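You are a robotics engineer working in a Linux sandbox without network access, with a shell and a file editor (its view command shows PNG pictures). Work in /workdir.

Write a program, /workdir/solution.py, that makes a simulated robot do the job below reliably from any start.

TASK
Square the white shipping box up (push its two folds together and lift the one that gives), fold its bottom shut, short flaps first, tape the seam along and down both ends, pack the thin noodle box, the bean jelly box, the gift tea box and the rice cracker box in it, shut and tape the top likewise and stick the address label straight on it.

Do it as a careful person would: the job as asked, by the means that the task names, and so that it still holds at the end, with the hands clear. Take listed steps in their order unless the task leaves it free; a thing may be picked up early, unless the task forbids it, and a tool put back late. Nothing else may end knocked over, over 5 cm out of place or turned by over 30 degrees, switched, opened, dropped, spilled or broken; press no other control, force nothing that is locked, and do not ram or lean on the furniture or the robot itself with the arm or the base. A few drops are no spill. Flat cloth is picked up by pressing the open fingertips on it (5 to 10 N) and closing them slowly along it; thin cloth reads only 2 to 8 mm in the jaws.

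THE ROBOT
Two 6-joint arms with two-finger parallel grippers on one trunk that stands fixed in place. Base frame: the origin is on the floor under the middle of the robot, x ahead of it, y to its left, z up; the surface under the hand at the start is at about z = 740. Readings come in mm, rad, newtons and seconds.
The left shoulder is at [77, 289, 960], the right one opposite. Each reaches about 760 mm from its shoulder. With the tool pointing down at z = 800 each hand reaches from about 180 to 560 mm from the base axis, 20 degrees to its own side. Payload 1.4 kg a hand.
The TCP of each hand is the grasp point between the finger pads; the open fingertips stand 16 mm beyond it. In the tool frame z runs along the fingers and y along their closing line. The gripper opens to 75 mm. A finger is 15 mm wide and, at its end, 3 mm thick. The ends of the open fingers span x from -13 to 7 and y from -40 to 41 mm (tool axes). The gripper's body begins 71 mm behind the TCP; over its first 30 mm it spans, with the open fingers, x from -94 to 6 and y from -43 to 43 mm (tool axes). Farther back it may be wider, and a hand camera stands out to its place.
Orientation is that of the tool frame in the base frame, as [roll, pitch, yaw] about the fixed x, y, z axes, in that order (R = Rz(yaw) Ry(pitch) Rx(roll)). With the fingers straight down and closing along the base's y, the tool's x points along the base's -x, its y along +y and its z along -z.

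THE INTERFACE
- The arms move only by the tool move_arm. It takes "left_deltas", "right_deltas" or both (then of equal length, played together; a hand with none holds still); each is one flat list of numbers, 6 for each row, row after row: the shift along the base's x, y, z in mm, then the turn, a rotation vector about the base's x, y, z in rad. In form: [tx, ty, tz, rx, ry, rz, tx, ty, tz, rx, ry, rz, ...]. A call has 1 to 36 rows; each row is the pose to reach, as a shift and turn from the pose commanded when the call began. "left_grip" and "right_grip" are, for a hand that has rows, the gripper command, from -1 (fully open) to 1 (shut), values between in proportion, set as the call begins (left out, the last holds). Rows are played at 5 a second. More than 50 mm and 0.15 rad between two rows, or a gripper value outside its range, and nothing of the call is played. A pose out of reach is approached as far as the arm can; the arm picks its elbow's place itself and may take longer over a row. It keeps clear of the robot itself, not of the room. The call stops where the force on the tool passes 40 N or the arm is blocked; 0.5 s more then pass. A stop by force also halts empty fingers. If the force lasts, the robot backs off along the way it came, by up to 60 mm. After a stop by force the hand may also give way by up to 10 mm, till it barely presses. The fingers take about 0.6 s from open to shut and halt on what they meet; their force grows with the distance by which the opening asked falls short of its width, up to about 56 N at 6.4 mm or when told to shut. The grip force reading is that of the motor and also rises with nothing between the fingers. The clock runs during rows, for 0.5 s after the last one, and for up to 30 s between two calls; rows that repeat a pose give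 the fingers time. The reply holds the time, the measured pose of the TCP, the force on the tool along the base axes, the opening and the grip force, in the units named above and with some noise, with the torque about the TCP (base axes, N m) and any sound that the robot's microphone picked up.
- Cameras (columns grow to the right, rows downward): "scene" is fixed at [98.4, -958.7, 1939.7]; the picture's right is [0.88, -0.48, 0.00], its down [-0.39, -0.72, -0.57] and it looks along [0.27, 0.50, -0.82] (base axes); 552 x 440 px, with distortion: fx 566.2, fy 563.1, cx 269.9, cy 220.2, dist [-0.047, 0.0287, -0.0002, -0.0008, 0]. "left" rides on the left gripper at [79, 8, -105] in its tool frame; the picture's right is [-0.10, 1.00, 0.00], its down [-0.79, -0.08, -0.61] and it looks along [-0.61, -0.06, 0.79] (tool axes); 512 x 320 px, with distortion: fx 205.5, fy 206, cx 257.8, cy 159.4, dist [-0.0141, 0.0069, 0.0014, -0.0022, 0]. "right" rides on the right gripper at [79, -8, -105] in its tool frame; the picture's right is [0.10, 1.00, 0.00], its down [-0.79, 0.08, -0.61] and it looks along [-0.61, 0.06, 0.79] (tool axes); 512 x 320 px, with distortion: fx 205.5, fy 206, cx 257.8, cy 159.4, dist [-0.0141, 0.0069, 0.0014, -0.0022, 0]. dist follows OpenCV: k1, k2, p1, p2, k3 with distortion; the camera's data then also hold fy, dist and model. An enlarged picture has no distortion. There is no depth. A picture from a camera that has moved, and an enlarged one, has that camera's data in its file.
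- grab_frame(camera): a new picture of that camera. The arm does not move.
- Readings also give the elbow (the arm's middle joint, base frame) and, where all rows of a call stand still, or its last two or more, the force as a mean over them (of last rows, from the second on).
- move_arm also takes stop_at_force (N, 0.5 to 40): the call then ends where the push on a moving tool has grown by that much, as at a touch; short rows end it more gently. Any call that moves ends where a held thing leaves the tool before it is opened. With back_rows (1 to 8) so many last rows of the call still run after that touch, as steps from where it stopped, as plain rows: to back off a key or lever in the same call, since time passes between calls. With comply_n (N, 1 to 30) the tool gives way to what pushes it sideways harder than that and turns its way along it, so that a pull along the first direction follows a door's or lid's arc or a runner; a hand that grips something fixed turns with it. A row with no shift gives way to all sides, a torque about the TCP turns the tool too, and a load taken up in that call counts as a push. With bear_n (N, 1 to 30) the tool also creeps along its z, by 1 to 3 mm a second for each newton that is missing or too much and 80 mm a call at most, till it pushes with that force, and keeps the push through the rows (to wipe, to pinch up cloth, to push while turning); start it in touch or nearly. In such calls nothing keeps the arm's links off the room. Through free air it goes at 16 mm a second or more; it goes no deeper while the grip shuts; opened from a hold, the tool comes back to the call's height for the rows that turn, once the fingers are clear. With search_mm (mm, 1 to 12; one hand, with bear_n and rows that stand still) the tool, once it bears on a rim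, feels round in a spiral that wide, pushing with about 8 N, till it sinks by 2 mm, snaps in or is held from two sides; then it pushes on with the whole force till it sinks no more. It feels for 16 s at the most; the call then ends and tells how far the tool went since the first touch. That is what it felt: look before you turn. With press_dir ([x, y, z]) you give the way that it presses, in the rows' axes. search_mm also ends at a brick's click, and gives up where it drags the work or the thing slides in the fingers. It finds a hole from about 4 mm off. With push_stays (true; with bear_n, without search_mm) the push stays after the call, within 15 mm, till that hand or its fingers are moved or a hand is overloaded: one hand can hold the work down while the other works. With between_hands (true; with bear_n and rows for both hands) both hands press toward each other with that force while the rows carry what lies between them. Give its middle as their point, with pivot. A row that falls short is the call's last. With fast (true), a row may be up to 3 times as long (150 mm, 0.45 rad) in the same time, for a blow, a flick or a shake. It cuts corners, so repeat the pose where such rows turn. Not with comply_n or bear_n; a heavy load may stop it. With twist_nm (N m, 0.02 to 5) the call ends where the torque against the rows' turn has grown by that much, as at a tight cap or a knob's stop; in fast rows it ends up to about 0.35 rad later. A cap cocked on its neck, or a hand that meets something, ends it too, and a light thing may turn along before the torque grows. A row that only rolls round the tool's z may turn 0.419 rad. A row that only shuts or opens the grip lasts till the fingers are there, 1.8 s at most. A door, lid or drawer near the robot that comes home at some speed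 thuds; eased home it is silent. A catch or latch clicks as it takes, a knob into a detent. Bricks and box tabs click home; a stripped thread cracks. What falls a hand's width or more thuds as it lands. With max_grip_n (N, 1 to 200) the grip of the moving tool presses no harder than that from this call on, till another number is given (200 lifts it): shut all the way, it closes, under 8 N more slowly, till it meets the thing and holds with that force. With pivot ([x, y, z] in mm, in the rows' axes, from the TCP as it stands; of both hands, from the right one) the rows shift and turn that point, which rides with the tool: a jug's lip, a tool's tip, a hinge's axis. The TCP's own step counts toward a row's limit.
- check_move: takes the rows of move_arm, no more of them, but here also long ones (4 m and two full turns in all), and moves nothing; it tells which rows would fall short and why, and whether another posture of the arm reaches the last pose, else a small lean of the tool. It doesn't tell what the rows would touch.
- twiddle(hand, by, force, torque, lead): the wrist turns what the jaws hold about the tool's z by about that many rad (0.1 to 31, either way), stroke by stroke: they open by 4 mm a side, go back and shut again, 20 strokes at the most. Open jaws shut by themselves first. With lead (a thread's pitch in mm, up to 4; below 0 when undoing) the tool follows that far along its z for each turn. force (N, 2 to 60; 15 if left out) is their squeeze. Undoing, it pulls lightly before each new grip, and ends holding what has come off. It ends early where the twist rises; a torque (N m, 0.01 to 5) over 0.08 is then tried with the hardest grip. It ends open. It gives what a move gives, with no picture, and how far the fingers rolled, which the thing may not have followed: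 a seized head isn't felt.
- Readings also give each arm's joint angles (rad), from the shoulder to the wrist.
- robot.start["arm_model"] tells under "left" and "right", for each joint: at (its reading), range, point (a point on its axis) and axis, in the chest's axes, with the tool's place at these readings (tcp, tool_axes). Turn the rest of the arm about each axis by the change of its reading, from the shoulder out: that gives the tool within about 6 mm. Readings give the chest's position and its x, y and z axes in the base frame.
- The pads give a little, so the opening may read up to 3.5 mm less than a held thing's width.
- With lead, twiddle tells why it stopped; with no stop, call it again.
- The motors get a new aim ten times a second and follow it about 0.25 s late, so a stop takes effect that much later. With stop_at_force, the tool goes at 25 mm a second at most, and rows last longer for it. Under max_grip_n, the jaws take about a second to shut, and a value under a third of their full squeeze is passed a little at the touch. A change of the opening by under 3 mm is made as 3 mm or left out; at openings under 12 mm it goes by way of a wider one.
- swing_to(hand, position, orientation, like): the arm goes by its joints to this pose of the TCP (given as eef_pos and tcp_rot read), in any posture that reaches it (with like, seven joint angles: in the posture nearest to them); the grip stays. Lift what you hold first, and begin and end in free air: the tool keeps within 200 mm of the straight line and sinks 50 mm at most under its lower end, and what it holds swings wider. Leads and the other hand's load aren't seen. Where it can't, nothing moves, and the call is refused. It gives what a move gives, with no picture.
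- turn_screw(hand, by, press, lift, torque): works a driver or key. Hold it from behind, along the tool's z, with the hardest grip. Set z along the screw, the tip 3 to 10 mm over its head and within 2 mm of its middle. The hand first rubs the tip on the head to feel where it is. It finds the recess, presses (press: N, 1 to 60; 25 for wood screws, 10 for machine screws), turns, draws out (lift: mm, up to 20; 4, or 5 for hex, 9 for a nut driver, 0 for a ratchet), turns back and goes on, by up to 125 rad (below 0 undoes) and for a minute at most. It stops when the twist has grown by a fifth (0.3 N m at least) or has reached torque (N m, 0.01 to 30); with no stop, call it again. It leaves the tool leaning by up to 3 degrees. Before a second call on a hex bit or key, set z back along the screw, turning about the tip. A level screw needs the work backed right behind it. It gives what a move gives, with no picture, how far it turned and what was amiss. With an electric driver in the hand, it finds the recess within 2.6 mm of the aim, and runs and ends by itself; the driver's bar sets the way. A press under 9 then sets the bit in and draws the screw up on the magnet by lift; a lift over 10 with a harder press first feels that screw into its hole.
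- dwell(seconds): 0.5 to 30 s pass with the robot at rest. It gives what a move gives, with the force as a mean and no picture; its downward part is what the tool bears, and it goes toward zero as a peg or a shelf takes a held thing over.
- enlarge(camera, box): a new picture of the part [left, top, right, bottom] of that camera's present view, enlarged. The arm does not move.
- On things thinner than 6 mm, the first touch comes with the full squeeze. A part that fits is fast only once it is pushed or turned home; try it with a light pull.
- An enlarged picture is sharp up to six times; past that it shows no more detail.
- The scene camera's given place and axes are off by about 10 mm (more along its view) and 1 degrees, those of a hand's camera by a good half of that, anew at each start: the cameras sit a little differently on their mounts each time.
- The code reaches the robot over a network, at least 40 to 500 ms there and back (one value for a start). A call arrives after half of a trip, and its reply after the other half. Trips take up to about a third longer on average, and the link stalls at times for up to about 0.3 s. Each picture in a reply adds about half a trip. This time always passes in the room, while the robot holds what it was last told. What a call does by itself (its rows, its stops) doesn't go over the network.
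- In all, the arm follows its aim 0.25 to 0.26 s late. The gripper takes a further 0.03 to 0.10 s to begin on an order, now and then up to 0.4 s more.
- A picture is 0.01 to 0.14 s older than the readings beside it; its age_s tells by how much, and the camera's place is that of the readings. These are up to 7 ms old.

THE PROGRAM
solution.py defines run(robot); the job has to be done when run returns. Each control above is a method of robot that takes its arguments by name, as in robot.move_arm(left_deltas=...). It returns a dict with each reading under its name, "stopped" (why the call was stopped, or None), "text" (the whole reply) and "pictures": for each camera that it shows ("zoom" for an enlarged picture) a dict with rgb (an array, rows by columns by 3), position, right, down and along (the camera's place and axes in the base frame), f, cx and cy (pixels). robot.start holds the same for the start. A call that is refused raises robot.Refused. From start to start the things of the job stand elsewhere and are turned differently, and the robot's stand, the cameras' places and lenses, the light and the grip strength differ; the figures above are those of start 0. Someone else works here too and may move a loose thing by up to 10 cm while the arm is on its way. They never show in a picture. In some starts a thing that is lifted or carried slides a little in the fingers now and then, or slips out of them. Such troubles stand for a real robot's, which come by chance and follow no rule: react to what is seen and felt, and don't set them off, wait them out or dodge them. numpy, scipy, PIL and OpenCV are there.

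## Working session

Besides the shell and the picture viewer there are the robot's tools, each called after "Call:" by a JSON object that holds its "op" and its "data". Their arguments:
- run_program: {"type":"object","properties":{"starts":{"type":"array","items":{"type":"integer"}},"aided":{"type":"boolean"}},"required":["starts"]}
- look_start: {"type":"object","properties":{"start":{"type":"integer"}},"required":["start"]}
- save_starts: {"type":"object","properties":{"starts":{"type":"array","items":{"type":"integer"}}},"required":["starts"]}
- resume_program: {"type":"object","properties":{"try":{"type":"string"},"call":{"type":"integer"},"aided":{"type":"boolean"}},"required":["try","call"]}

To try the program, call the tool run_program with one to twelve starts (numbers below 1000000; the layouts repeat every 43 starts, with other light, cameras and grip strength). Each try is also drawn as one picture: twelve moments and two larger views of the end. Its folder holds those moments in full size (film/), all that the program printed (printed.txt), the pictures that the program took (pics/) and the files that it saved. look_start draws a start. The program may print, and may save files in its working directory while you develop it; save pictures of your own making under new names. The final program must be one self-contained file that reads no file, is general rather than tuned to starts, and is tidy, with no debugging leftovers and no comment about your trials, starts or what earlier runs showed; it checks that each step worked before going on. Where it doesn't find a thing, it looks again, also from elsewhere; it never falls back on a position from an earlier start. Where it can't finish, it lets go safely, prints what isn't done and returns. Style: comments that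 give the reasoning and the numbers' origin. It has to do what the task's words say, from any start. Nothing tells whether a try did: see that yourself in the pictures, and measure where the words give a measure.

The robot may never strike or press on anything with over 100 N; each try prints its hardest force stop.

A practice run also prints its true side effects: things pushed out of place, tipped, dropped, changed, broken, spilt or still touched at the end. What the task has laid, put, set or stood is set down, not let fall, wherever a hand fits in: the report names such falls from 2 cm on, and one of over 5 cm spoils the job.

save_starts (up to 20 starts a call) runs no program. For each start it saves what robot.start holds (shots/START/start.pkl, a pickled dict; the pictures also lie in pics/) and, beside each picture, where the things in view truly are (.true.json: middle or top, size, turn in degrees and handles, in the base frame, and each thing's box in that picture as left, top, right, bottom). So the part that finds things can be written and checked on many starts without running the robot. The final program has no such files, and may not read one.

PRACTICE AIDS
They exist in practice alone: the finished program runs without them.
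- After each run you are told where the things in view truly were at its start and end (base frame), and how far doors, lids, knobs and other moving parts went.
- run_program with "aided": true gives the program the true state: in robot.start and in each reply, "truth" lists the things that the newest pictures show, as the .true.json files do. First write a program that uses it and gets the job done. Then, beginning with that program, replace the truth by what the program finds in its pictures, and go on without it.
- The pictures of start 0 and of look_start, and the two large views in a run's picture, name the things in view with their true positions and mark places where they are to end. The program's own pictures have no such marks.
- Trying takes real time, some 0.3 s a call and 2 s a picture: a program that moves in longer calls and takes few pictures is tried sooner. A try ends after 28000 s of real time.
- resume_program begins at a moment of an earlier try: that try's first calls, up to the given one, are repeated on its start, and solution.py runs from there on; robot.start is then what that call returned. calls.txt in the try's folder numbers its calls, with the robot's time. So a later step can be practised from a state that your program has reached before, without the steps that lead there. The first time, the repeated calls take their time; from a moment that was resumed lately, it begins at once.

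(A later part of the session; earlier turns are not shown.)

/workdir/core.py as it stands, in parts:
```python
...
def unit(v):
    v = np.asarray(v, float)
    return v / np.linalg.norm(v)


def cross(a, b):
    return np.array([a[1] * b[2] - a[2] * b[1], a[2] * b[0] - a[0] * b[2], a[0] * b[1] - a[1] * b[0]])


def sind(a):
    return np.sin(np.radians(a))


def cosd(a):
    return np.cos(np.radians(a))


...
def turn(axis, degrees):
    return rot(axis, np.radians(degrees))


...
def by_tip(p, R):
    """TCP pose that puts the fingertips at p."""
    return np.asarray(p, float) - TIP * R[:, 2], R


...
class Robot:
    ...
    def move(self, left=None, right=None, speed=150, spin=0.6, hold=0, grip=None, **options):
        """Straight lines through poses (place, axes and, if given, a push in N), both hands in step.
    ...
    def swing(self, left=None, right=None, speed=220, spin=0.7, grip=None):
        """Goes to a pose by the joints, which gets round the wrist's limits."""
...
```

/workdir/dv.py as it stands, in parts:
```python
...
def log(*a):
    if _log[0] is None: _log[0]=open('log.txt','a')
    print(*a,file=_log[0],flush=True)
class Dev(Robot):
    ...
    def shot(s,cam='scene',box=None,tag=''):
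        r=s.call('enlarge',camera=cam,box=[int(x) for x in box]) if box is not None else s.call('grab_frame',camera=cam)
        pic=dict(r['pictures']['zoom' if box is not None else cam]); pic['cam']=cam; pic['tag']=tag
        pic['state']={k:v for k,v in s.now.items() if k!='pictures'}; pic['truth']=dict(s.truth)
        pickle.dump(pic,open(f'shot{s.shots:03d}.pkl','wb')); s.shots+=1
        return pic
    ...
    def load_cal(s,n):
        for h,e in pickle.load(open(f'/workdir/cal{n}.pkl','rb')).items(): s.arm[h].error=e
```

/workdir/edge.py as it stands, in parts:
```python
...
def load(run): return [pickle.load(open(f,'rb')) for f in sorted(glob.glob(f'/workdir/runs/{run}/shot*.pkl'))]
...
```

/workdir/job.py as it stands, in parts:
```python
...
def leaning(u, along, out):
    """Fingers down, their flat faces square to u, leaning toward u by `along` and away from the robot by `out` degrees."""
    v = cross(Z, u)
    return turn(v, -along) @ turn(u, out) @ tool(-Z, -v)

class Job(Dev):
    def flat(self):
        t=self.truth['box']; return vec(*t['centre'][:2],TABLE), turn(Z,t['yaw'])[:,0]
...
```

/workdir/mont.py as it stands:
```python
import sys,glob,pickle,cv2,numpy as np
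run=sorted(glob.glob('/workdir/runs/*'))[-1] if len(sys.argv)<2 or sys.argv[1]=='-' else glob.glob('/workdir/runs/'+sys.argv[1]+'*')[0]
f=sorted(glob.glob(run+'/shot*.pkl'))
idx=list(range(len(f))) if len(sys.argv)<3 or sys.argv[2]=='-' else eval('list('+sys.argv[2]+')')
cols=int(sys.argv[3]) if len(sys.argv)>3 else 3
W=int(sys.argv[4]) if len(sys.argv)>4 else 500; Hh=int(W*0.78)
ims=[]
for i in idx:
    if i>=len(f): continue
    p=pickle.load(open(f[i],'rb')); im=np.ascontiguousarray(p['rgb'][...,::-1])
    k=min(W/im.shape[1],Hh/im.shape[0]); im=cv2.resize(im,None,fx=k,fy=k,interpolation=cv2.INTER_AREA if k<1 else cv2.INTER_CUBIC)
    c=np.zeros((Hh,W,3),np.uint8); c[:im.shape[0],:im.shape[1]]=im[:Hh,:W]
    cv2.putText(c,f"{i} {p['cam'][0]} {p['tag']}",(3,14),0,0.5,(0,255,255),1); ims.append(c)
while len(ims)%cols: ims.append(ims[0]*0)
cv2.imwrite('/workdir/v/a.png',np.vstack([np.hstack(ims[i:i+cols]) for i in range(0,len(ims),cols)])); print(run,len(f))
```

```bash
cd /workdir && cat dv.py job.py solution.py r.sh
```

```text
"""development wrapper: logging, shots, checkpoints, truth"""
from core import *
import pickle, os, glob
np.set_printoptions(precision=1,suppress=True,linewidth=220)
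_log=[None]
def log(*a):
    if _log[0] is None: _log[0]=open('log.txt','a')
    print(*a,file=_log[0],flush=True)
class Dev(Robot):
    def __init__(s,robot,state=None):
        s.shots=0
        if state is None:
            s.calls=0; s.truth={}; Robot.__init__(s,robot); s.see(robot.start); s.scene=robot.start['pictures']['scene']
        else:
            s.__dict__.update(pickle.load(open(state,'rb'))); s.robot=robot; s.shots=0
            s.__dict__.setdefault('push',{h:np.zeros(3) for h in HANDS})
            for a in s.arm.values(): a.__dict__.setdefault('load',(0.,np.zeros(3))); a.__dict__.setdefault('works_at',TIP*Z)
    def see(s,r):
        for t in r.get('truth') or []: s.truth[t['name'].replace('white shipping ','')]=t
    def call(s,name,**a):
        r=Robot.call(s,name,**a); s.calls+=1; s.see(r); return r
    def save(s,name):
        pickle.dump({k:v for k,v in s.__dict__.items() if k!='robot'},open(name+'.ck','wb')); log('## checkpoint',name,'call',s.calls)
    def play(s,tracks,grip=None,**o):
        why=Robot.play(s,tracks,grip,**o)
        if why: log('   !',why[:170])
        return why
    def rep(s,tag='',hs=HANDS):
        for h in ([hs] if isinstance(hs,str) else hs):
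            p,R=s.pose(h); g,G=s.goal(h)
            log(f"{tag} t={s.now['clock']} {h[0]} tip={s.tip(h)} e={p-g} er={np.degrees(logm(R@G.T))} F={s.force(h)} g={s.gap(h)}")
    def shot(s,cam='scene',box=None,tag=''):
        r=s.call('enlarge',camera=cam,box=[int(x) for x in box]) if box is not None else s.call('grab_frame',camera=cam)
        pic=dict(r['pictures']['zoom' if box is not None else cam]); pic['cam']=cam; pic['tag']=tag
        pic['state']={k:v for k,v in s.now.items() if k!='pictures'}; pic['truth']=dict(s.truth)
        pickle.dump(pic,open(f'shot{s.shots:03d}.pkl','wb')); s.shots+=1
        return pic
    def look(s,p,size=300,tag=''):
        c=s.scene; d=np.array(p)-c['position']; z=d@c['along']; u=c['cx']+c['f']*(d@c['right'])/z; v=c['cy']+c['f']*(d@c['down'])/z; k=size/2*c['f']/z
        return s.shot('scene',[max(0,u-k*1.25),max(0,v-k),min(552,u+k*1.25),min(440,v+k)],tag)
    def angles(s,tag=''):
        fresh={t['name'].replace('white shipping ','') for t in s.now.get('truth') or []}
        log('   ang',tag,' '.join(f"{k.replace('box ','').replace(' flap','').replace(' bottom','B').replace(' top','T').replace(' wall','W')}={t['now']:.0f}" for k,t in sorted(s.truth.items()) if 'now' in t and k in fresh),
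            *[(k,t.get('centre',t.get('top')),t['yaw'],t.get('tilt')) for k,t in s.truth.items() if k in fresh and k=='box'])
    def load_cal(s,n):
        for h,e in pickle.load(open(f'/workdir/cal{n}.pkl','rb')).items(): s.arm[h].error=e
from dv import *
LONG, WIDE, HIGH, FLAP, CARD = 240.0, 170.0, 101.0, 86.0, 3.5

def leaning(u, along, out):
    """Fingers down, their flat faces square to u, leaning toward u by `along` and away from the robot by `out` degrees."""
    v = cross(Z, u)
    return turn(v, -along) @ turn(u, out) @ tool(-Z, -v)

class Job(Dev):
    def flat(self):
        t=self.truth['box']; return vec(*t['centre'][:2],TABLE), turn(Z,t['yaw'])[:,0]
    def walls(self):
        """centre, u, shear from the truth"""
        self.shot(); T=self.truth; fresh={t['name'].replace('white shipping ','') for t in self.now['truth']}
        if not {'box left wall','box right wall'}<=fresh: log('   stale walls',fresh)
        a,c=vec(*T['box left wall']['centre']),vec(*T['box right wall']['centre']); self.angles()
        log('   walls',(a+c)/2,round(heading(c-a),1),T['box left wall']['now'],T['box left wall']['axis'])
        return (a+c)/2, unit((c-a)*[1,1,0]), T['box left wall']['now']

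    def square(self):
        O, u = self.flat()
        v = cross(Z, u)
        O = O - 5 * v

        def stop(along, out, shift=0.0, up=0.0, push=0.0):
            return (*by_tip(O + (shift - LONG / 2 - 2) * u + up * Z, leaning(u, along, out)), push * u - (2 * Z if up <= 0 else 0))

        def fold(angle, out, shift=0.0, off=0.0, push=0.0):
            lean = np.interp(angle, [2, 35, 90, 120], [20, 27, 32, 40])
            steep = np.interp(angle, [2, 70, 90, 120], [0, 30, 55, 62])
            R = leaning(u, lean, out)
            corner = O + (shift + LONG / 2 + 169 * cosd(angle)) * u + (3 + 169 * sind(angle)) * Z
            deep = np.interp(angle, [2, 20], [-8, -2])
            return (corner + (4 + off) * (cosd(lean) * u + sind(lean) * Z) + deep * R[:, 2], R,
                    -push * (cosd(steep) * u + sind(steep) * Z))

        first = self.choose('left', lambda a, o: [stop(a, o, -10, 60), stop(a, o, 15)], [(20, 15), (28, 15), (28, 25), (36, 15), (36, 25)])
        shift, *last = self.choose('left', lambda s, a, o: [stop(a, o, s)],
                                   [(s, a, o) for s in (125, 100, 75, 50, 25) for a, o in ((32, 15), (38, 15), (38, 28))], 0.1)
        out, = self.choose('right', lambda o: [fold(2, o, 0, 10), fold(50, o, shift / 3), fold(90, o, shift), fold(140, o, shift)], [(0,), (10,), (20,), (30,)])
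        log('first',first,'shift',shift,last,'out',out)
        above = lambda pose, h: (pose[0] + h * Z, pose[1])
        start = fold(2, out, 12)
        self.swing(left=stop(*first, -9, 90), right=above(start, 90), grip={'left': 1, 'right': 1})
        self.move(left=stop(*first, -9, 20), right=above(start, 20))
        self.move(left=stop(*first, -9), right=start, speed=40); self.rep('down')
        self.move(left=stop(*first, 6), right=fold(2, out, -6), speed=25); self.rep('touch')
        self.move(left=stop(*first, push=8), right=fold(2, out, push=8))
        for push in (8, 14, 20, 25):
            way = [fold(a, out, push=push) for a in ((12, 24, 35) if push == 8 else (35,))]
            self.move(left=stop(*first, push=push), right=way, speed=60, hold=2)
            span = np.linalg.norm(self.pose('right')[0] - self.tip('left')); log('span',push,span,np.linalg.norm(way[-1][0]-(O-122*u)))
            self.shot(); self.angles()
            if span < 406:
                break
        angles = (35, 50, 65, 80, 90)
        part = [(a - 35) / 55 for a in angles]
        self.move(left=[stop(*(np.array(first) + (np.array(last) - first) * k), shift * k, push=5) for k in part],
                  right=[fold(a, out, shift * k, push=5) for a, k in zip(angles, part)], speed=70)
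        self.move(left=stop(*last, shift, push=1), right=fold(94, out, shift, push=8)); self.rep('90')
        self.move(left=[stop(*last, shift - 15, 3), stop(*last, shift - 45, 90), stop(*last, -110, 170)]); self.walls(); self.save('sq90')
        top = 136
        self.move(right=[fold(a, out, shift, push=np.interp(a, [100, 125], [7, 4])) for a in np.linspace(100, top, 5)], speed=60, hold=2); self.rep('top','right'); self.walls()
        self.move(right=[fold(a, out, shift, off=(top - a) / 2.5) for a in np.linspace(top - 10, 70, 6)], speed=80)
        self.walls()

    def tumble(self, c, u, pinch, high, low, to):
        """pinch: (v, z) on the end walls; high/low: heights of the pinch; to: where the pinch ends."""
        v = cross(Z, u)
        mid = c * [1, 1, 0] + pinch[0] * v + (TABLE + pinch[1]) * Z
        end = to * [1, 1, 0] + (TABLE + low) * Z
        side = {'left': -1, 'right': 1}

        def at(h, p, along, out, off=0.0, push=0.0):
            return (*by_tip(p + side[h] * (LONG / 2 + 2 + off) * u, leaning(u, -side[h] * along, out)), -side[h] * push * u)

        lean = {h: self.choose(h, lambda a, o: [at(h, mid + 100 * Z, a, o, 25), at(h, mid, a, o), at(h, end + 15 * Z, a, o, 25)],
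                               [(a, o) for o in (0, 15, 30) for a in (38, 48)]) for h in HANDS}
        log('lean',lean)
        both = lambda *args, **kw: {h: [at(h, p, *lean[h], **kw) for p in args] for h in HANDS}
        self.swing(**{h: w[0] for h, w in both(mid + 170 * Z, off=35).items()})
        self.move(**both(mid, off=15))
        self.move(**both(mid, off=-6), speed=30); self.rep('touch')
        self.move(**both(mid, push=4)); self.rep('pinch')
        top = end + (high - low) * Z
        self.move(**both(mid + (top - mid) * 0.5, push=4), speed=70); self.walls()
        self.move(**both(top, push=4), speed=60, hold=3); self.rep('top'); self.walls()
        self.move(**both(end, push=4), speed=30); self.walls()
        self.move(**both(end, off=0)); self.move(**both(end, off=30), speed=60); self.walls()
import sys; sys.path.insert(0,'/workdir')
from job import *
def run(robot):
    b=Job(robot); b.load_cal(0)
    first=True
    for name,kl,ol,kr,orr in (('A',28,15,24,0),('B',28,0,24,0),('C',36,0,24,15),('D',36,15,24,0),('E',36,28,24,25),('F',20,15,24,0),('G',28,15,32,0)):
        O,u=b.flat(); Rb=np.c_[u,cross(Z,u),Z]; O=O+0.7*Z
        RL=leaning(u,kl,ol); RR=leaning(u,kr,orr)
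        if first: b.swing(left=by_tip(O-132*u+80*Z,RL),right=by_tip(O+305*u+80*Z,RR),grip={'left':1,'right':1}); first=False
        b.move(left=by_tip(O-131*u+15*Z,RL),right=by_tip(O+308*u+20*Z,RR))
        b.move(left=(*by_tip(O-129*u+0*Z,RL),-2*Z),right=by_tip(O+306*u+2*Z,RR),speed=40)
        def both(F,lift,deep=0):
            d=cosd(lift)*u+sind(lift)*Z
            return dict(left=(*by_tip(O-(122-deep)*u,RL),F*u-2*Z),right=(*by_tip(O-120*u+(416-deep)*d+2*Z,RR),-F*d))
        b.move(**both(0,0,7),speed=20); b.move(**both(6,0,0)); log(name,'tips',(b.tip('left')-O)@Rb,(b.tip('right')-O)@Rb)
        out=[]
        for F in (6,9,12,16,20):
            b.move(**both(F,5),speed=60,hold=2); b.shot('left'); a=b.truth['box left wall']['now']; out.append((F,a,b.truth['box']['tilt']))
            if a>6 or np.linalg.norm(b.tip('left')-b.tip('right'))<390: break
        log(name,out,'tips',(b.tip('left')-O)@Rb,(b.tip('right')-O)@Rb)
        b.move(**both(2,5)); b.move(**both(0,0,3),speed=60)
        b.move(**both(0,0,-8)); b.move(left=by_tip(O-131*u+40*Z,RL),right=by_tip(O+308*u+40*Z,RR)); b.shot(); b.angles()
#!/bin/bash
# last run's log and montage
cd /workdir; d=$(ls -d runs/* | tail -1); cat $d/log.txt | cut -c1-${W:-220}; rm -f v/a.png; python3 mont.py - "${1:--}" ${2:-4} ${3:-400} 2>/dev/null
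```

```bash
cd /workdir && cat runs/014_start0/solution.py; cat layouts.py mont.py off.py; cat runs/022_start0/log.txt | cut -c1-260; cat runs/020_start0/log.txt | cut -c1-260
```

```text
import sys; sys.path.insert(0,'/workdir')
from dv import *
A=18; GX=-53
GT=np.c_[vec(cosd(A),0,sind(A)),vec(0,-1,0),vec(sind(A),0,-cosd(A))]   # gun axes in tool axes
ROLLER=GT@vec(141.5-GX,-32.5,0)
def gunpose(c,s,lean,F=np.zeros(3)):
    gx=-cosd(lean)*Z-sind(lean)*s; gz=cross(-Z,s); gy=cross(gz,gx)
    R=np.c_[gx,gy,gz]@GT.T
    return c-R@ROLLER,R,F
def run(robot):
    b=Dev(robot,'/workdir/runs/013_start0/gun.ck'); t=b.truth['box']; Rb=turn(Z,t['yaw']); u,v=Rb[:,0],Rb[:,1]
    O=vec(*t['centre'][:2],740); a=b.arm['right']; a.load=(4.7,GT@vec(80,15,0)); a.works_at=ROLLER
    def rep(tag,look=True):
        p,R=b.pose('right'); d=Rb.T@(p+R@ROLLER-O); log(tag,'roller',d,'F',b.force('right'),b.now['right_ft_torque'],'g',b.gap('right'),[l for l in b.now['text'].split('\n') if 'sound' in l.lower() or 'hear' in l.lower()])
        if look: b.look(p+R@ROLLER+30*u,260,tag)
    RL=tool(sind(30)*u+0.3*v-cosd(30)*Z,-u)
    b.swing(left=by_tip(O-100*u+70*v+100*Z,RL),grip={'left':1})
    b.move(left=(*by_tip(O-100*u+70*v+9*Z,RL),-8*Z),right=gunpose(O+270*u+20*v+60*Z,u,0)); b.rep('pin'); rep('above')
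    b.move(right=gunpose(O+270*u+20*v+26*Z,u,0),speed=30); rep('touch')
    b.move(right=gunpose(O+270*u+20*v+25*Z,u,0,-6*Z),speed=30); rep('press')
    b.move(right=gunpose(O+200*u+20*v+25*Z,u,0,-6*Z),speed=40); rep('70')
    b.move(right=gunpose(O+100*u+20*v+25*Z,u,0,-6*Z),speed=40); rep('170'); b.save('laid')
    for lean in (25,45,55,65):
        b.move(right=gunpose(O+100*u+20*v+25*Z,u,lean,-6*Z),speed=80); rep(f'lean{lean}'); b.rep('','right')
    b.move(right=gunpose(O+70*u+20*v+60*Z,u,60),speed=40); rep('off')
    b.move(right=gunpose(O+20*u+20*v+150*Z,u,0),speed=80); rep('away'); b.shot(); b.look(O+180*u,260)
import json,glob,numpy as np
from core import *
def things(n):
    T={}
    for f in glob.glob(f'/workdir/shots/{n}/pics/*.true.json'):
        for t in json.load(open(f))['things']: T[t['name'].replace('white shipping ','')]=t
    return T
def frame(T):
    if 'box' in T: return vec(*T['box']['centre'][:2],740),T['box']['yaw']
    t=T['box front bottom flap']; a=-vec(*t['axis']); yaw=heading(a); v=cross(Z,unit(a)); return vec(*t['pivot'][:2],740)+50.5*v,yaw
def corners(c,size,yaw):
    R=turn(Z,yaw); return np.array([vec(*c[:2],740)+R@vec(a*size[0]/2,b*size[1]/2,0) for a,b in [(s,t) for s in (-1,1) for t in np.linspace(-1,1,9)]+[(t,s) for s in (-1,1) for t in np.linspace(-1,1,9)]])
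if __name__=='__main__':
  for n in range(20):
    T=things(n)
    try: O,yaw=frame(T)
    except KeyError: print(n,'none',list(T)[:3]); continue
    R=turn(Z,yaw); s=f'{n:2d} O={O[:2].round()} yaw={yaw:.0f} A_r={np.linalg.norm((O-120*R[:,0])[:2]-[60,300]):.0f} '
    if 'address label' in T:
        l=T['address label']; T['feeder']=dict(centre=vec(*l['centre'])+turn(Z,l['yaw'])@vec(0,26,0),size=(120,118,75),yaw=l['yaw'])
    for k in ('feeder','thin noodle box','bean jelly box','gift tea box','rice cracker box'):
        if k not in T: s+=f' {k[:6]}=?'; continue
        P=(corners(T[k]['centre'],T[k]['size'],T[k]['yaw'])-O)@R; m=abs(P[:,1])<145
        if m.any() and -120-P[m,0].max()<150: i=np.argmax(np.where(m,P[:,0],-1e9)); s+=f" {k[:6]}: gap {-120-P[i,0]:.0f} v={P[i,1]:.0f};"
    print(s)
import sys,glob,pickle,cv2,numpy as np
run=sorted(glob.glob('/workdir/runs/*'))[-1] if len(sys.argv)<2 or sys.argv[1]=='-' else glob.glob('/workdir/runs/'+sys.argv[1]+'*')[0]
f=sorted(glob.glob(run+'/shot*.pkl'))
idx=list(range(len(f))) if len(sys.argv)<3 or sys.argv[2]=='-' else eval('list('+sys.argv[2]+')')
cols=int(sys.argv[3]) if len(sys.argv)>3 else 3
W=int(sys.argv[4]) if len(sys.argv)>4 else 500; Hh=int(W*0.78)
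ims=[]
for i in idx:
    if i>=len(f): continue
    p=pickle.load(open(f[i],'rb')); im=np.ascontiguousarray(p['rgb'][...,::-1])
    k=min(W/im.shape[1],Hh/im.shape[0]); im=cv2.resize(im,None,fx=k,fy=k,interpolation=cv2.INTER_AREA if k<1 else cv2.INTER_CUBIC)
    c=np.zeros((Hh,W,3),np.uint8); c[:im.shape[0],:im.shape[1]]=im[:Hh,:W]
    cv2.putText(c,f"{i} {p['cam'][0]} {p['tag']}",(3,14),0,0.5,(0,255,255),1); ims.append(c)
while len(ims)%cols: ims.append(ims[0]*0)
cv2.imwrite('/workdir/v/a.png',np.vstack([np.hstack(ims[i:i+cols]) for i in range(0,len(ims),cols)])); print(run,len(f))
"""offline arms for reach checks"""
from core import *
import pickle
np.set_printoptions(precision=2,suppress=True,linewidth=200)
S=pickle.load(open('/workdir/shots/0/start.pkl','rb'))
ARM={h:Arm(S['arm_model'][h],np.array(S['chest position'])) for h in HANDS}
A tips [-121.4   -0.6    2.1] [294.3   1.4   2.8]
A [(6, 2.0, 4), (9, 2.0, 4), (12, 2.0, 4), (16, 2.0, 5), (20, 13.1, 0)] tips [-115.4   -3.2    3.5] [287.2   0.6  34.2]
   ang  backB=0 backT=0 backW=178 leftB=0 leftT=0 leftW=2 rightB=0 rightT=0 rightW=2 ('box', [406.0, -211.0, 742.0], -99.0, 0)
B tips [-125.1   -1.1    0.2] [290.2   1.9   2. ]
B [(6, 2.0, 4), (9, 2.0, 4), (12, 2.0, 4), (16, 2.0, 4), (20, 2.0, 4)] tips [-119.9   -2.7    1.5] [283.7  -1.2  33. ]
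   ang  backB=0 backT=0 backW=178 leftB=-1 leftT=0 leftW=2 rightB=-0 rightT=-0 rightW=2 ('box', [406.0, -207.0, 742.0], -100.0, 0)
C tips [-118.8    0.9    2. ] [296.4   0.4   3.2]
C [(6, 2.0, 4), (9, 2.0, 5), (12, 2.0, 5), (16, 2.0, 5), (20, 12.9, 0)] tips [-112.9   -0.     3.2] [289.1  -6.3  34. ]
   ang  backB=0 backT=0 backW=178 leftB=-0 leftT=0 leftW=2 rightB=0 rightT=0 rightW=2 ('box', [404.0, -221.0, 742.0], -101.0, 0)
D tips [-125.3   -0.6    2.1] [290.3  -0.2   1.1]
D [(6, 2.0, 4), (9, 2.0, 4), (12, 2.0, 4), (16, 2.0, 4), (20, 2.0, 4)] tips [-119.6   -1.8    4. ] [285.4   1.9  34. ]
   ang  backB=0 backT=0 backW=178 leftB=-0 leftT=0 leftW=2 rightB=-0 rightT=0 rightW=2 ('box', [405.0, -219.0, 742.0], -101.0, 0)
E tips [-123.1   -0.9    2.2] [294.3   0.1   1.3]
E [(6, 2.0, 4), (9, 2.0, 4), (12, 2.0, 4), (16, 2.0, 4), (20, 2.0, 4)] tips [-118.2   -2.1    4.2] [287.6  -5.7  32.7]
   ang  backB=0 backW=178 frontB=0 leftB=-0 leftT=0 leftW=2 rightB=-0 rightT=0 rightW=2 ('box', [405.0, -217.0, 742.0], -102.0, 0)
F tips [-124.7   -2.8    2.4] [291.    1.1   1.2]
F [(6, 2.0, 4), (9, 2.0, 4), (12, 2.0, 4), (16, 2.0, 4), (20, 2.0, 4)] tips [-118.9   -3.4    3.6] [284.7   1.3  34.2]
   ang  backB=0 backW=178 frontB=0 leftB=-0 leftT=0 leftW=2 rightB=0 rightT=0 rightW=2 ('box', [405.0, -216.0, 742.0], -102.0, 0)
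G tips [-126.9   -3.2    1.6] [290.8   1.4   2.3]
G [(6, 2.0, 0)] tips [-102.9   -8.1    6.2] [276.9  -1.3  27.6]
   ang  backB=0 backT=0 backW=178 leftB=-0 leftT=0 leftW=2 rightB=0 rightT=0 rightW=2 ('box', [399.0, -247.0, 742.0], -103.0, 0)
V1 touch [-127.8   -2.3   -0.7] [288.9   1.7   0.1]
V1 tips [-125.1   -2.2    0.5] [286.6  -0.3  -0.5]
V1 [(7, 2.0, 6), (12, 2.0, 6), (16, 2.0, 6), (20, 2.0, 6), (24, 2.0, 6)] tips [-119.9   -2.5    2. ] [277.   -1.9  46.1]
   ang  backB=0 backT=0 backW=178 frontB=0 leftB=0 leftT=0 leftW=2 rightB=-0 rightT=-0 ('box', [407.0, -197.0, 742.0], -99.0, 0)
V2 touch [-126.1   -1.2    0. ] [287.5  -1.    1.3]
V2 tips [-120.2   -1.2    1.2] [285.7  -1.1   3.6]
V2 [(7, 2.0, 7), (12, 2.0, 7), (16, 2.0, 7), (20, 2.0, 7), (24, 2.0, 7)] tips [-114.6   -2.6    2.2] [277.8  -4.   50.6]
   ang  backB=0 backT=0 backW=178 frontB=-0 frontT=-0 leftB=0 leftT=0 leftW=2 rightB=-0 ('box', [408.0, -196.0, 742.0], -99.0, 0)
V3 touch [-128.    -1.3   -1. ] [288.7  -1.2   6.7]
V3 tips [-120.7   -0.8    0.3] [286.3  -3.1   6.5]
V3 [(7, 2.0, 6), (12, 2.0, 7), (16, 2.0, 7), (20, 19.3, 0)] tips [-115.4   -0.6    1.2] [274.5  -5.   57. ]
   ang  backB=-0 backT=-0 backW=178 frontB=0 frontT=0 leftB=-0 leftT=-0 leftW=2 ('box', [408.0, -195.0, 742.0], -99.0, 0)
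V4 touch [-127.3   -2.4   -0.3] [291.2   0.7   0.8]
V4 tips [-125.5   -2.8   -0.3] [288.8  -0.   -0.1]
V4 [(7, 11.7, 2)] tips [-125.3   -2.2    0.2] [284.   -1.9  45. ]
   ang  backB=0 backT=0 backW=178 leftB=-0 leftT=0 leftW=2 rightB=0 rightT=0 rightW=2 ('box', [406.0, -223.0, 742.0], -100.0, 0)
```

View /workdir/start0/pics/000_scene.png

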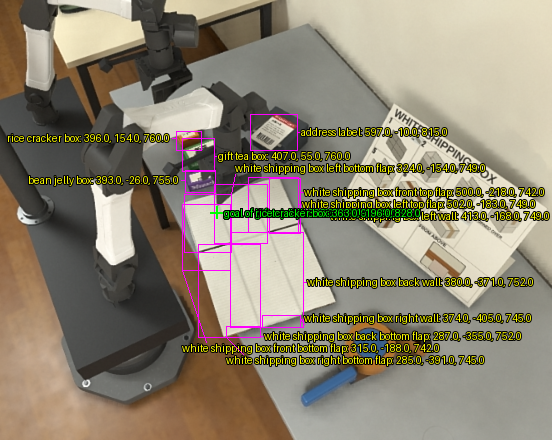

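```bash
cd /workdir && cat > solution.py <<'E'
import sys; sys.path.insert(0,'/workdir')
from job import *
def run(robot):
    b=Job(robot); b.load_cal(0)
    first=True
    for name,kl,az,kr,F0 in (('A',28,0,20,11),('B',20,0,20,11),('C',36,0,20,11),('D',28,25,20,11),('E',14,0,20,11),('F',28,0,20,7),('G',20,25,20,11),('H',28,0,14,11)):
        O,u=b.flat(); Rb=np.c_[u,cross(Z,u),Z]
        RL=lambda d=0: turn(Z,az)@leaning(u,kl+d,0); RR=lambda d=0: leaning(u,kr+d,0)
        if first: b.swing(left=by_tip(O-132*u+80*Z,RL()),right=by_tip(O+305*u+80*Z,RR()),grip={'left':1,'right':1}); first=False
        b.move(left=by_tip(O-133*u+15*Z,RL()),right=by_tip(O+308*u+20*Z,RR()))
        b.move(left=(*by_tip(O-131*u-2*Z,RL()),-3*Z),right=by_tip(O+306*u+1*Z,RR()),speed=40)
        def both(F,lift,deep=0,dl=0,dr=0):
            d=cosd(lift)*u+sind(lift)*Z
            return dict(left=(*by_tip(O-(122-deep)*u-2*Z,RL(dl)),F*u-3*Z),right=(*by_tip(O-120*u+(416-deep)*d+1*Z,RR(dr)),-F*d))
        b.move(**both(0,0,7),speed=20); b.move(**both(5,0,0)); b.move(**both(F0,0,0)); log(name,'tips',(b.tip('left')-O)@Rb,(b.tip('right')-O)@Rb)
        out=[]
        for tag,args in (('lift',(F0,8)),('l-',(11,8,0,-10)),('l+',(11,8,0,8)),('r-',(11,8,0,0,-10)),('r+',(11,8,0,0,5)),('18',(18,8)),('dn',(18,3)),('up',(18,10)),('l-',(18,8,0,-10)),('r-',(18,8,0,-10,-10)),('25',(25,8))):
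            b.move(**both(*args),speed=60,hold=1); b.shot('left'); a=b.truth['box left wall']['now']; out.append(f"{tag}:{a}/{b.truth['box']['tilt']}")
            if a>6 or np.linalg.norm(b.tip('left')-b.tip('right'))<390: break
        log(name,*out,'tips',(b.tip('left')-O)@Rb,(b.tip('right')-O)@Rb)
        b.move(**both(2,5)); b.move(**both(0,0,3),speed=60)
        b.move(**both(0,0,-8)); b.move(left=by_tip(O-131*u+40*Z,RL()),right=by_tip(O+308*u+40*Z,RR())); b.shot()
E
```

```text
(no output)
```

Call:
{"op": "run_program", "data": {"starts": [0], "aided": true}}

```text
start 0: the program ran to its end; ended at 142 s after 113 calls; force stops 0; side effects: none; picture: runs/023_start0/film.png
truly, at the start (base frame, mm): white shipping box middle [407.0, -203.0, 742.0], turned -99.0 degrees; thin noodle box middle [559.0, 148.0, 754.0], turned -15.0 degrees; white shipping box inside top [363.0, -196.0, 828.0], turned -99.0 degrees; bean jelly box middle [393.0, -26.0, 755.0], turned -8.0 degrees; gift tea box middle [407.0, 55.0, 760.0], turned -1.0 degrees; rice cracker box middle [396.0, 154.0, 760.0], turned -90.0 degrees; address label middle [597.0, -10.0, 815.0], turned -67.0 degrees; white shipping box left bottom flap middle [324.0, -154.0, 749.0], turned to 0.0 degrees (shut 90.0, open 0.0); white shipping box front bottom flap middle [315.0, -188.0, 742.0], turned to 0.0 degrees (shut 90.0, open 0.0); white shipping box left wall middle [413.0, -168.0, 749.0], turned to 2.0 degrees (shut 90.0, open 0.0); white shipping box back bottom flap middle [287.0, -355.0, 752.0], turned to 0.0 degrees (shut 90.0, open 0.0); white shipping box back wall middle [380.0, -371.0, 752.0], turned to 178.0 degrees (shut 90.0, open 0.0); white shipping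 box left top flap middle [502.0, -183.0, 749.0], turned to 0.0 degrees (shut 90.0, open 0.0); white shipping box front top flap middle [500.0, -218.0, 742.0], turned to 0.0 degrees (shut 90.0, open 0.0); white shipping box right bottom flap middle [285.0, -391.0, 745.0], turned to -0.0 degrees (shut 90.0, open 0.0); white shipping box right wall middle [374.0, -405.0, 745.0], turned to 2.0 degrees (shut 90.0, open 0.0)
truly, at the end (base frame, mm): thin noodle box middle [559.0, 148.0, 754.0], turned -15.0 degrees; white shipping box inside top [364.0, -9.0, 828.0], turned -94.0 degrees; bean jelly box middle [400.0, 129.0, 755.0], turned -4.0 degrees; gift tea box middle [411.0, 175.0, 760.0], turned -4.0 degrees; rice cracker box middle [401.0, 246.0, 760.0], turned -94.0 degrees; address label middle [597.0, -10.0, 815.0], turned -67.0 degrees; white shipping box left wall middle [411.0, 23.0, 749.0], turned to 2.0 degrees (shut 90.0, open 0.0); white shipping box left top flap middle [500.0, 18.0, 749.0], turned to 0.1 degrees (shut 90.0, open 0.0); white shipping box left bottom flap middle [321.0, 29.0, 749.0], turned to 0.1 degrees (shut 90.0, open 0.0); white shipping box right wall middle [396.0, -216.0, 745.0], turned to 2.0 degrees (shut 90.0, open 0.0); white shipping box front top flap middle [502.0, -17.0, 742.0], turned to 0.0 degrees (shut 90.0, open 0.0); white shipping box front bottom flap middle [315.0, -6.0, 742.0], turned to 0.0 degrees (shut 90.0, open 0.0); white shipping box right bottom flap middle [306.0, -211.0, 745.0], turned to -0.0 degrees (shut 90.0, open 0.0); white shipping box back wall middle [398.0, -181.0, 752.0], turned to 178.0 degrees (shut 90.0, open 0.0); white shipping box back bottom flap middle [304.0, -175.0, 751.0],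 turned to 0.2 degrees (shut 90.0, open 0.0); white shipping box back top flap middle [491.0, -187.0, 751.0], turned to 0.2 degrees (shut 90.0, open 0.0)
truly, parts that move: white shipping box left bottom flap turns from 90 (shut) to 0 (open) degrees: 0 at the start, 0 to 0.1 on the way, 0.1 at the end; white shipping box front bottom flap turns from 90 (shut) to 0 (open) degrees: 0 at the start, 0 to 0.1 on the way, 0 at the end; white shipping box left wall turns from 90 (shut) to 0 (open) degrees: 2 at the start, 2 to 21.3 on the way, 2 at the end; white shipping box back bottom flap turns from 90 (shut) to 0 (open) degrees: 0 at the start, 0 to 0.2 on the way, 0.2 at the end; white shipping box back wall turns from 90 (shut) to 0 (open) degrees: 178 at the start, 158.7 to 178 on the way, 178 at the end; white shipping box left top flap turns from 90 (shut) to 0 (open) degrees: 0 at the start, 0 to 0.1 on the way, 0.1 at the end; white shipping box front top flap turns from 90 (shut) to 0 (open) degrees: 0 at the start, 0 to 0.1 on the way, 0 at the end; white shipping box right bottom flap turns from 90 (shut) to 0 (open) degrees: -0 at the start, -0 to -0 on the way, -0 at the end
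```

```bash
cd /workdir && cat $(ls -d runs/* | tail -1)/log.txt | cut -c1-260
```

```text
A tips [-119.1    0.8    1.1] [292.5   0.5   1.8]
A lift:2.0/7 l-:2.0/7 l+:2.0/7 r-:2.0/8 r+:2.0/7 18:2.0/8 dn:2.0/3 up:2.0/9 l-:21.3/0 tips [-113.1    0.5    1.2] [282.1  -0.9  56.9]
B tips [-125.3   -1.2    1.4] [285.6   0.6   0.1]
B lift:18.4/0 tips [-125.8   -1.8    1.1] [277.3  -4.4  49.8]
C tips [-81.1  -9.2  12.9] [275.8   2.4  -0.1]
C lift:2.5/0 tips [-80.2  -9.7  13. ] [250.1  -8.5  42.5]
D tips [-78.3  -9.1  16. ] [276.    0.8  -0.5]
D lift:3.7/0 tips [-78.3  -9.1  16. ] [249.9  -4.8  44.4]
E tips [-97.9   7.7  14.6] [277.6   2.5  -0.4]
E lift:2.1/0 tips [-97.6   6.9  13.5] [251.5  -0.8  46.3]
F tips [-99.4   1.7   8.7] [289.8   0.8   1.6]
F lift:2.0/7 tips [-100.     1.8   11.4] [284.9  -0.3  52.3]
G tips [-77.   -4.9  13.9] [274.9   2.   -0.1]
G lift:3.2/0 tips [-77.1  -5.3  13.1] [252.2   1.6  46.7]
H tips [-84.4  -2.7  12. ] [265.1   1.8  -0.6]
H lift:2.0/0 tips [-84.4  -2.7  12. ] [249.2   3.2  49.5]
```

```bash
cd /workdir && python3 - <<'E'
import json
for t in json.load(open('shots/0/pics/000_scene.true.json'))['things']: print({k:v for k,v in t.items() if k!='box'})
E
ls shots/0/pics
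```

```text
{'name': 'white shipping box', 'centre': [407.0, -203.0, 742.0], 'size': [240.0, 101.0, 4.0], 'yaw': -99.0, 'tilt': 0, 'foot_top_z': [740.0, 743.0]}
{'name': 'thin noodle box', 'centre': [559.0, 148.0, 754.0], 'size': [140.0, 48.0, 28.0], 'yaw': -15.0, 'tilt': 0, 'foot_top_z': [740.0, 768.0]}
{'name': 'white shipping box inside', 'top': [363.0, -196.0, 828.0], 'size': [228.0, 158.0], 'yaw': -99.0}
{'name': 'bean jelly box', 'centre': [393.0, -26.0, 755.0], 'size': [130.0, 40.0, 30.0], 'yaw': -8.0, 'tilt': 0, 'foot_top_z': [740.0, 770.0]}
{'name': 'gift tea box', 'centre': [407.0, 55.0, 760.0], 'size': [100.0, 52.0, 40.0], 'yaw': -1.0, 'tilt': 0, 'foot_top_z': [740.0, 780.0]}
{'name': 'rice cracker box', 'centre': [396.0, 154.0, 760.0], 'size': [90.0, 54.0, 40.0], 'yaw': -90.0, 'tilt': 0, 'foot_top_z': [740.0, 780.0]}
{'name': 'address label', 'centre': [597.0, -10.0, 815.0], 'size': [76.0, 114.0, 0.0], 'yaw': -67.0, 'tilt': 0, 'foot_top_z': [814.0, 816.0]}
{'name': 'white shipping box left bottom flap', 'centre': [324.0, -154.0, 749.0], 'handles': [[286.0, -175.0, 750.0]], 'moves': 'turns', 'axis': [-0.16, -0.99, 0.03], 'pivot': [367.0, -161.0, 749.0], 'now': 0.0, 'shut_open': [90.0, 0.0]}
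{'name': 'white shipping box front bottom flap', 'centre': [315.0, -188.0, 742.0], 'handles': [[287.0, -144.0, 742.0]], 'moves': 'turns', 'axis': [0.16, 0.99, 0.0], 'pivot': [357.0, -195.0, 742.0], 'now': 0.0, 'shut_open': [90.0, 0.0]}
{'name': 'white shipping box left wall', 'centre': [413.0, -168.0, 749.0], 'moves': 'turns', 'axis': [-0.99, 0.16, 0.0], 'pivot': [399.0, -252.0, 750.0], 'now': 2.0, 'shut_open': [90.0, 0.0]}
{'name': 'white shipping box back bottom flap', 'centre': [287.0, -355.0, 752.0], 'handles': [[247.0, -388.0, 752.0]], 'moves': 'turns', 'axis': [-0.16, -0.99, 0.0], 'pivot': [330.0, -362.0, 752.0], 'now': 0.0, 'shut_open': [90.0, 0.0]}
{'name': 'white shipping box back wall', 'centre': [380.0, -371.0, 752.0], 'moves': 'turns', 'axis': [-0.99, 0.16, 0.0], 'pivot': [360.0, -489.0, 750.0], 'now': 178.0, 'shut_open': [90.0, 0.0]}
{'name': 'white shipping box left top flap', 'centre': [502.0, -183.0, 749.0], 'handles': [[536.0, -188.0, 749.0]], 'moves': 'turns', 'axis': [0.16, 0.99, -0.03], 'pivot': [459.0, -176.0, 749.0], 'now': 0.0, 'shut_open': [90.0, 0.0]}
{'name': 'white shipping box front top flap', 'centre': [500.0, -218.0, 742.0], 'handles': [[534.0, -224.0, 742.0]], 'moves': 'turns', 'axis': [-0.16, -0.99, 0.0], 'pivot': [457.0, -211.0, 742.0], 'now': 0.0, 'shut_open': [90.0, 0.0]}
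{'name': 'white shipping box right bottom flap', 'centre': [285.0, -391.0, 745.0], 'handles': [[256.0, -358.0, 744.0]], 'moves': 'turns', 'axis': [0.16, 0.99, -0.03], 'pivot': [328.0, -398.0, 745.0], 'now': -0.0, 'shut_open': [90.0, 0.0]}
{'name': 'white shipping box right wall', 'centre': [374.0, -405.0, 745.0], 'moves': 'turns', 'axis': [-0.99, 0.16, 0.0], 'pivot': [388.0, -321.0, 743.0], 'now': 2.0, 'shut_open': [90.0, 0.0]}
000_left.json
000_left.png
000_left.true.json
000_right.json
000_right.png
000_right.true.json
000_scene.json
000_scene.png
000_scene.true.json
```

```bash
cd /workdir && python3 - <<'E'
import re
s=open('job.py').read()
s=s.replace("""        t=self.truth['box']; return vec(*t['centre'][:2],TABLE), turn(Z,t['yaw'])[:,0]
""","""        T={t['name'].replace('white shipping ',''):t for t in self.now['truth']}; P=[]
        for k,at in (('box',0),('box left wall',-35),('box back wall',170),('box right wall',205)):
            if k in T: P.append((at,vec(*T[k]['centre'][:2],TABLE)))
        if 'box inside' in T: u=turn(Z,T['box inside']['yaw'])[:,0]
        elif 'box' in T: u=turn(Z,T['box']['yaw'])[:,0]
        else: u=cross(Z,unit(vec(*[T[k] for k in T if 'wall' in k][0]['axis'])*[1,1,0]))
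        return np.mean([p-at*u for at,p in P],0),u
    def shear(self):
        T={t['name'].replace('white shipping ',''):t for t in self.now['truth']}
        for k in ('box left wall','box right wall'):
            if k in T: return T[k]['now']
        return round(180-T['box back wall']['now'],1) if 'box back wall' in T else -1
""")
open('job.py','w').write(s)
s=open('solution.py').read()
s=s.replace("a=b.truth['box left wall']['now']; out.append(f\"{tag}:{a}/{b.truth['box']['tilt']}\")","a=b.shear(); out.append(f'{tag}:{a}')")
s=s.replace("(('A',28,0,20,11),('B',20,0,20,11),('C',36,0,20,11),('D',28,25,20,11),('E',14,0,20,11),('F',28,0,20,7),('G',20,25,20,11),('H',28,0,14,11))","(('A',20,0,20,11),('B',14,0,20,11),('C',20,25,20,11),('D',28,0,20,11),('E',28,25,20,11),('F',20,0,14,11),('G',36,0,20,11),('H',20,-25,20,11))")
s=s.replace("b.move(left=by_tip(O-131*u+40*Z,RL()),right=by_tip(O+308*u+40*Z,RR())); b.shot()","b.move(left=by_tip(O-131*u+40*Z,RL()),right=by_tip(O+308*u+40*Z,RR())); b.shot(); log('   moved',(b.flat()[0]-O)@Rb)")
open('solution.py','w').write(s)
E
```

```text
(no output)
```

Call:
{"op": "run_program", "data": {"starts": [0], "aided": true}}

```text
start 0: the program crashed; ended at 14 s after 10 calls; force stops 0; side effects: gift carton back is still touched; gift carton left is still touched; picture: runs/024_start0/film.png
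truly, at the start (base frame, mm): white shipping box middle [407.0, -203.0, 742.0], turned -99.0 degrees; thin noodle box middle [559.0, 148.0, 754.0], turned -15.0 degrees; white shipping box inside top [363.0, -196.0, 828.0], turned -99.0 degrees; bean jelly box middle [393.0, -26.0, 755.0], turned -8.0 degrees; gift tea box middle [407.0, 55.0, 760.0], turned -1.0 degrees; rice cracker box middle [396.0, 154.0, 760.0], turned -90.0 degrees; address label middle [597.0, -10.0, 815.0], turned -67.0 degrees; white shipping box left bottom flap middle [324.0, -154.0, 749.0], turned to 0.0 degrees (shut 90.0, open 0.0); white shipping box front bottom flap middle [315.0, -188.0, 742.0], turned to 0.0 degrees (shut 90.0, open 0.0); white shipping box left wall middle [413.0, -168.0, 749.0], turned to 2.0 degrees (shut 90.0, open 0.0); white shipping box back bottom flap middle [287.0, -355.0, 752.0], turned to 0.0 degrees (shut 90.0, open 0.0); white shipping box back wall middle [380.0, -371.0, 752.0], turned to 178.0 degrees (shut 90.0, open 0.0); white shipping box left top flap middle [502.0, -183.0, 749.0], turned to 0.0 degrees (shut 90.0, open 0.0); white shipping box front top flap middle [500.0, -218.0, 742.0], turned to 0.0 degrees (shut 90.0, open 0.0); white shipping box right bottom flap middle [285.0, -391.0, 745.0], turned to -0.0 degrees (shut 90.0, open 0.0); white shipping box right wall middle [374.0, -405.0, 745.0], turned to 2.0 degrees (shut 90.0, open 0.0)
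truly, at the end (base frame, mm): white shipping box middle [408.0, -196.0, 758.0], turned -100.0 degrees; thin noodle box middle [559.0, 148.0, 754.0], turned -15.0 degrees; bean jelly box middle [393.0, -26.0, 755.0], turned -8.0 degrees; gift tea box middle [407.0, 55.0, 760.0], turned -1.0 degrees; rice cracker box middle [396.0, 154.0, 760.0], turned -90.0 degrees; address label middle [597.0, -10.0, 815.0], turned -67.0 degrees; white shipping box left wall middle [414.0, -161.0, 760.0], turned to 2.0 degrees (shut 90.0, open 0.0); white shipping box right wall middle [374.0, -397.0, 785.0], turned to 2.0 degrees (shut 90.0, open 0.0); white shipping box back wall middle [380.0, -361.0, 788.0], turned to 178.0 degrees (shut 90.0, open 0.0); white shipping box left top flap middle [503.0, -176.0, 761.0], turned to 0.0 degrees (shut 90.0, open 0.0); white shipping box right top flap middle [463.0, -412.0, 786.0], turned to -0.0 degrees (shut 90.0, open 0.0); white shipping box right bottom flap middle [285.0, -382.0, 784.0], turned to -0.0 degrees (shut 90.0, open 0.0); white shipping box left bottom flap middle [326.0, -146.0, 759.0], turned to 0.0 degrees (shut 90.0, open 0.0); white shipping box front top flap middle [501.0, -212.0, 759.0], turned to -0.0 degrees (shut 90.0, open 0.0); white shipping box back top flap middle [473.0, -377.0, 789.0], turned to 0.0 degrees (shut 90.0, open 0.0); white shipping box back bottom flap middle [288.0, -346.0, 787.0], turned to 0.0 degrees (shut 90.0, open 0.0)
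truly, parts that move: white shipping box left bottom flap turns from 90 (shut) to 0 (open) degrees: 0 at the start, 0 to 0 on the way, 0 at the end; white shipping box front bottom flap turns from 90 (shut) to 0 (open) degrees: 0 at the start, 0 to 0 on the way, 0 at the end; white shipping box left wall turns from 90 (shut) to 0 (open) degrees: 2 at the start, 2 to 2 on the way, 2 at the end; white shipping box back bottom flap turns from 90 (shut) to 0 (open) degrees: 0 at the start, 0 to 0 on the way, 0 at the end; white shipping box back wall turns from 90 (shut) to 0 (open) degrees: 178 at the start, 178 to 178 on the way, 178 at the end; white shipping box left top flap turns from 90 (shut) to 0 (open) degrees: 0 at the start, 0 to 0 on the way, 0 at the end; white shipping box front top flap turns from 90 (shut) to 0 (open) degrees: 0 at the start, 0 to 0 on the way, -0 at the end; white shipping box right bottom flap turns from 90 (shut) to 0 (open) degrees: -0 at the start, -0 to -0 on the way, -0 at the end
Traceback (most recent call last):
  File "solution.py", line 18, in run
    b.move(**both(*args),speed=60,hold=1); b.shot('left'); a=b.shear(); out.append(f'{tag}:{a}')
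    ~~~~~~^^^^^^^^^^^^^^^^^^^^^^^^^^^^^^^
  File "/workdir/core.py", line 295, in move
    q = self.reach(h, between(w[k], w[k + 1], s), tracks[h][-1][0])
  File "/workdir/core.py", line 255, in reach
    raise Trouble(f'the {h} hand cannot reach {np.round(pose[0])} ({room:.2f}, {np.round(q, 2).tolist()})')
core.Trouble: the left hand cannot reach [424. -76. 753.] (-0.24, [0.7, 1.73, -0.2, 1.44, 1.33, 0.52])
```

```bash
cd /workdir && cat $(ls -d runs/* | tail -1)/log.txt | cut -c1-260
```

```text
A tips [-123.9    1.5    0.8] [288.8  -0.5  -0.1]
```

```bash
cd /workdir && python3 - <<'E'
s=open('solution.py').read()
s=s.replace("(('A',20,0,20,11),('B',14,0,20,11),('C',20,25,20,11),('D',28,0,20,11),('E',28,25,20,11),('F',20,0,14,11),('G',36,0,20,11),('H',20,-25,20,11))","(('A',22,0,20,11),('B',22,0,20,11),('C',22,25,20,11),('D',28,0,20,11),('E',28,25,20,11),('F',22,0,14,11),('G',36,0,20,11),('H',22,25,14,11))")
s=s.replace("(('lift',(F0,8)),('l-',(11,8,0,-10)),('l+',(11,8,0,8)),('r-',(11,8,0,0,-10)),('r+',(11,8,0,0,5)),('18',(18,8)),('dn',(18,3)),('up',(18,10)),('l-',(18,8,0,-10)),('r-',(18,8,0,-10,-10)),('25',(25,8)))",
"(('lift',(F0,8)),('l+',(11,8,0,12)),('l-',(11,8,0,-2)),('r-',(11,8,0,0,-12)),('r+',(11,8,0,0,5)),('18',(18,8)),('dn',(18,3)),('up',(18,10)),('l+',(18,8,0,12)),('l-',(18,8,0,-2)),('r-',(18,8,0,0,-12)),('25',(25,8)))")
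s=s.replace("            b.move(**both(*args),speed=60,hold=1); b.shot('left')","            try: b.move(**both(*args),speed=60,hold=1)\n            except Trouble: continue\n            b.shot('left')")
open('solution.py','w').write(s)
E
```

```text
(no output)
```

Call:
{"op": "run_program", "data": {"starts": [0], "aided": true}}

```text
start 0: the program ran to its end; ended at 192 s after 163 calls; force stops 0; side effects: none; picture: runs/025_start0/film.png
truly, at the start (base frame, mm): white shipping box middle [407.0, -203.0, 742.0], turned -99.0 degrees; thin noodle box middle [559.0, 148.0, 754.0], turned -15.0 degrees; white shipping box inside top [363.0, -196.0, 828.0], turned -99.0 degrees; bean jelly box middle [393.0, -26.0, 755.0], turned -8.0 degrees; gift tea box middle [407.0, 55.0, 760.0], turned -1.0 degrees; rice cracker box middle [396.0, 154.0, 760.0], turned -90.0 degrees; address label middle [597.0, -10.0, 815.0], turned -67.0 degrees; white shipping box left bottom flap middle [324.0, -154.0, 749.0], turned to 0.0 degrees (shut 90.0, open 0.0); white shipping box front bottom flap middle [315.0, -188.0, 742.0], turned to 0.0 degrees (shut 90.0, open 0.0); white shipping box left wall middle [413.0, -168.0, 749.0], turned to 2.0 degrees (shut 90.0, open 0.0); white shipping box back bottom flap middle [287.0, -355.0, 752.0], turned to 0.0 degrees (shut 90.0, open 0.0); white shipping box back wall middle [380.0, -371.0, 752.0], turned to 178.0 degrees (shut 90.0, open 0.0); white shipping box left top flap middle [502.0, -183.0, 749.0], turned to 0.0 degrees (shut 90.0, open 0.0); white shipping box front top flap middle [500.0, -218.0, 742.0], turned to 0.0 degrees (shut 90.0, open 0.0); white shipping box right bottom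 flap middle [285.0, -391.0, 745.0], turned to -0.0 degrees (shut 90.0, open 0.0); white shipping box right wall middle [374.0, -405.0, 745.0], turned to 2.0 degrees (shut 90.0, open 0.0)
truly, at the end (base frame, mm): white shipping box middle [409.0, -203.0, 742.0], turned -101.0 degrees; thin noodle box middle [559.0, 148.0, 754.0], turned -15.0 degrees; bean jelly box middle [389.0, -25.0, 755.0], turned -5.0 degrees; gift tea box middle [407.0, 55.0, 760.0], turned -1.0 degrees; rice cracker box middle [396.0, 154.0, 760.0], turned -90.0 degrees; address label middle [597.0, -10.0, 815.0], turned -67.0 degrees; white shipping box left wall middle [416.0, -168.0, 749.0], turned to 2.0 degrees (shut 90.0, open 0.0); white shipping box left bottom flap middle [328.0, -151.0, 749.0], turned to 0.1 degrees (shut 90.0, open 0.0); white shipping box left top flap middle [504.0, -186.0, 749.0], turned to -0.0 degrees (shut 90.0, open 0.0); white shipping box back wall middle [376.0, -369.0, 752.0], turned to 178.0 degrees (shut 90.0, open 0.0); white shipping box right top flap middle [457.0, -422.0, 745.0], turned to 0.1 degrees (shut 90.0, open 0.0); white shipping box right bottom flap middle [281.0, -386.0, 745.0], turned to -0.0 degrees (shut 90.0, open 0.0); white shipping box front bottom flap middle [317.0, -184.0, 742.0], turned to 0.2 degrees (shut 90.0, open 0.0); white shipping box back top flap middle [468.0, -388.0, 751.0], turned to 0.2 degrees (shut 90.0, open 0.0); white shipping box front top flap middle [501.0, -221.0, 742.0], turned to 0.1 degrees (shut 90.0, open 0.0); white shipping box back bottom flap middle [284.0, -351.0, 751.0], turned to 0.4 degrees (shut 90.0, open 0.0)
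truly, parts that move: white shipping box left bottom flap turns from 90 (shut) to 0 (open) degrees: 0 at the start, -0.1 to 0.1 on the way, 0.1 at the end; white shipping box front bottom flap turns from 90 (shut) to 0 (open) degrees: 0 at the start, 0 to 0.3 on the way, 0.2 at the end; white shipping box left wall turns from 90 (shut) to 0 (open) degrees: 2 at the start, 2 to 22.1 on the way, 2 at the end; white shipping box back bottom flap turns from 90 (shut) to 0 (open) degrees: 0 at the start, 0 to 0.4 on the way, 0.4 at the end; white shipping box back wall turns from 90 (shut) to 0 (open) degrees: 178 at the start, 157.9 to 178 on the way, 178 at the end; white shipping box left top flap turns from 90 (shut) to 0 (open) degrees: 0 at the start, -0.4 to 0 on the way, -0 at the end; white shipping box front top flap turns from 90 (shut) to 0 (open) degrees: 0 at the start, 0 to 0.1 on the way, 0.1 at the end; white shipping box right bottom flap turns from 90 (shut) to 0 (open) degrees: -0 at the start, -0 to 0.1 on the way, -0 at the end
```

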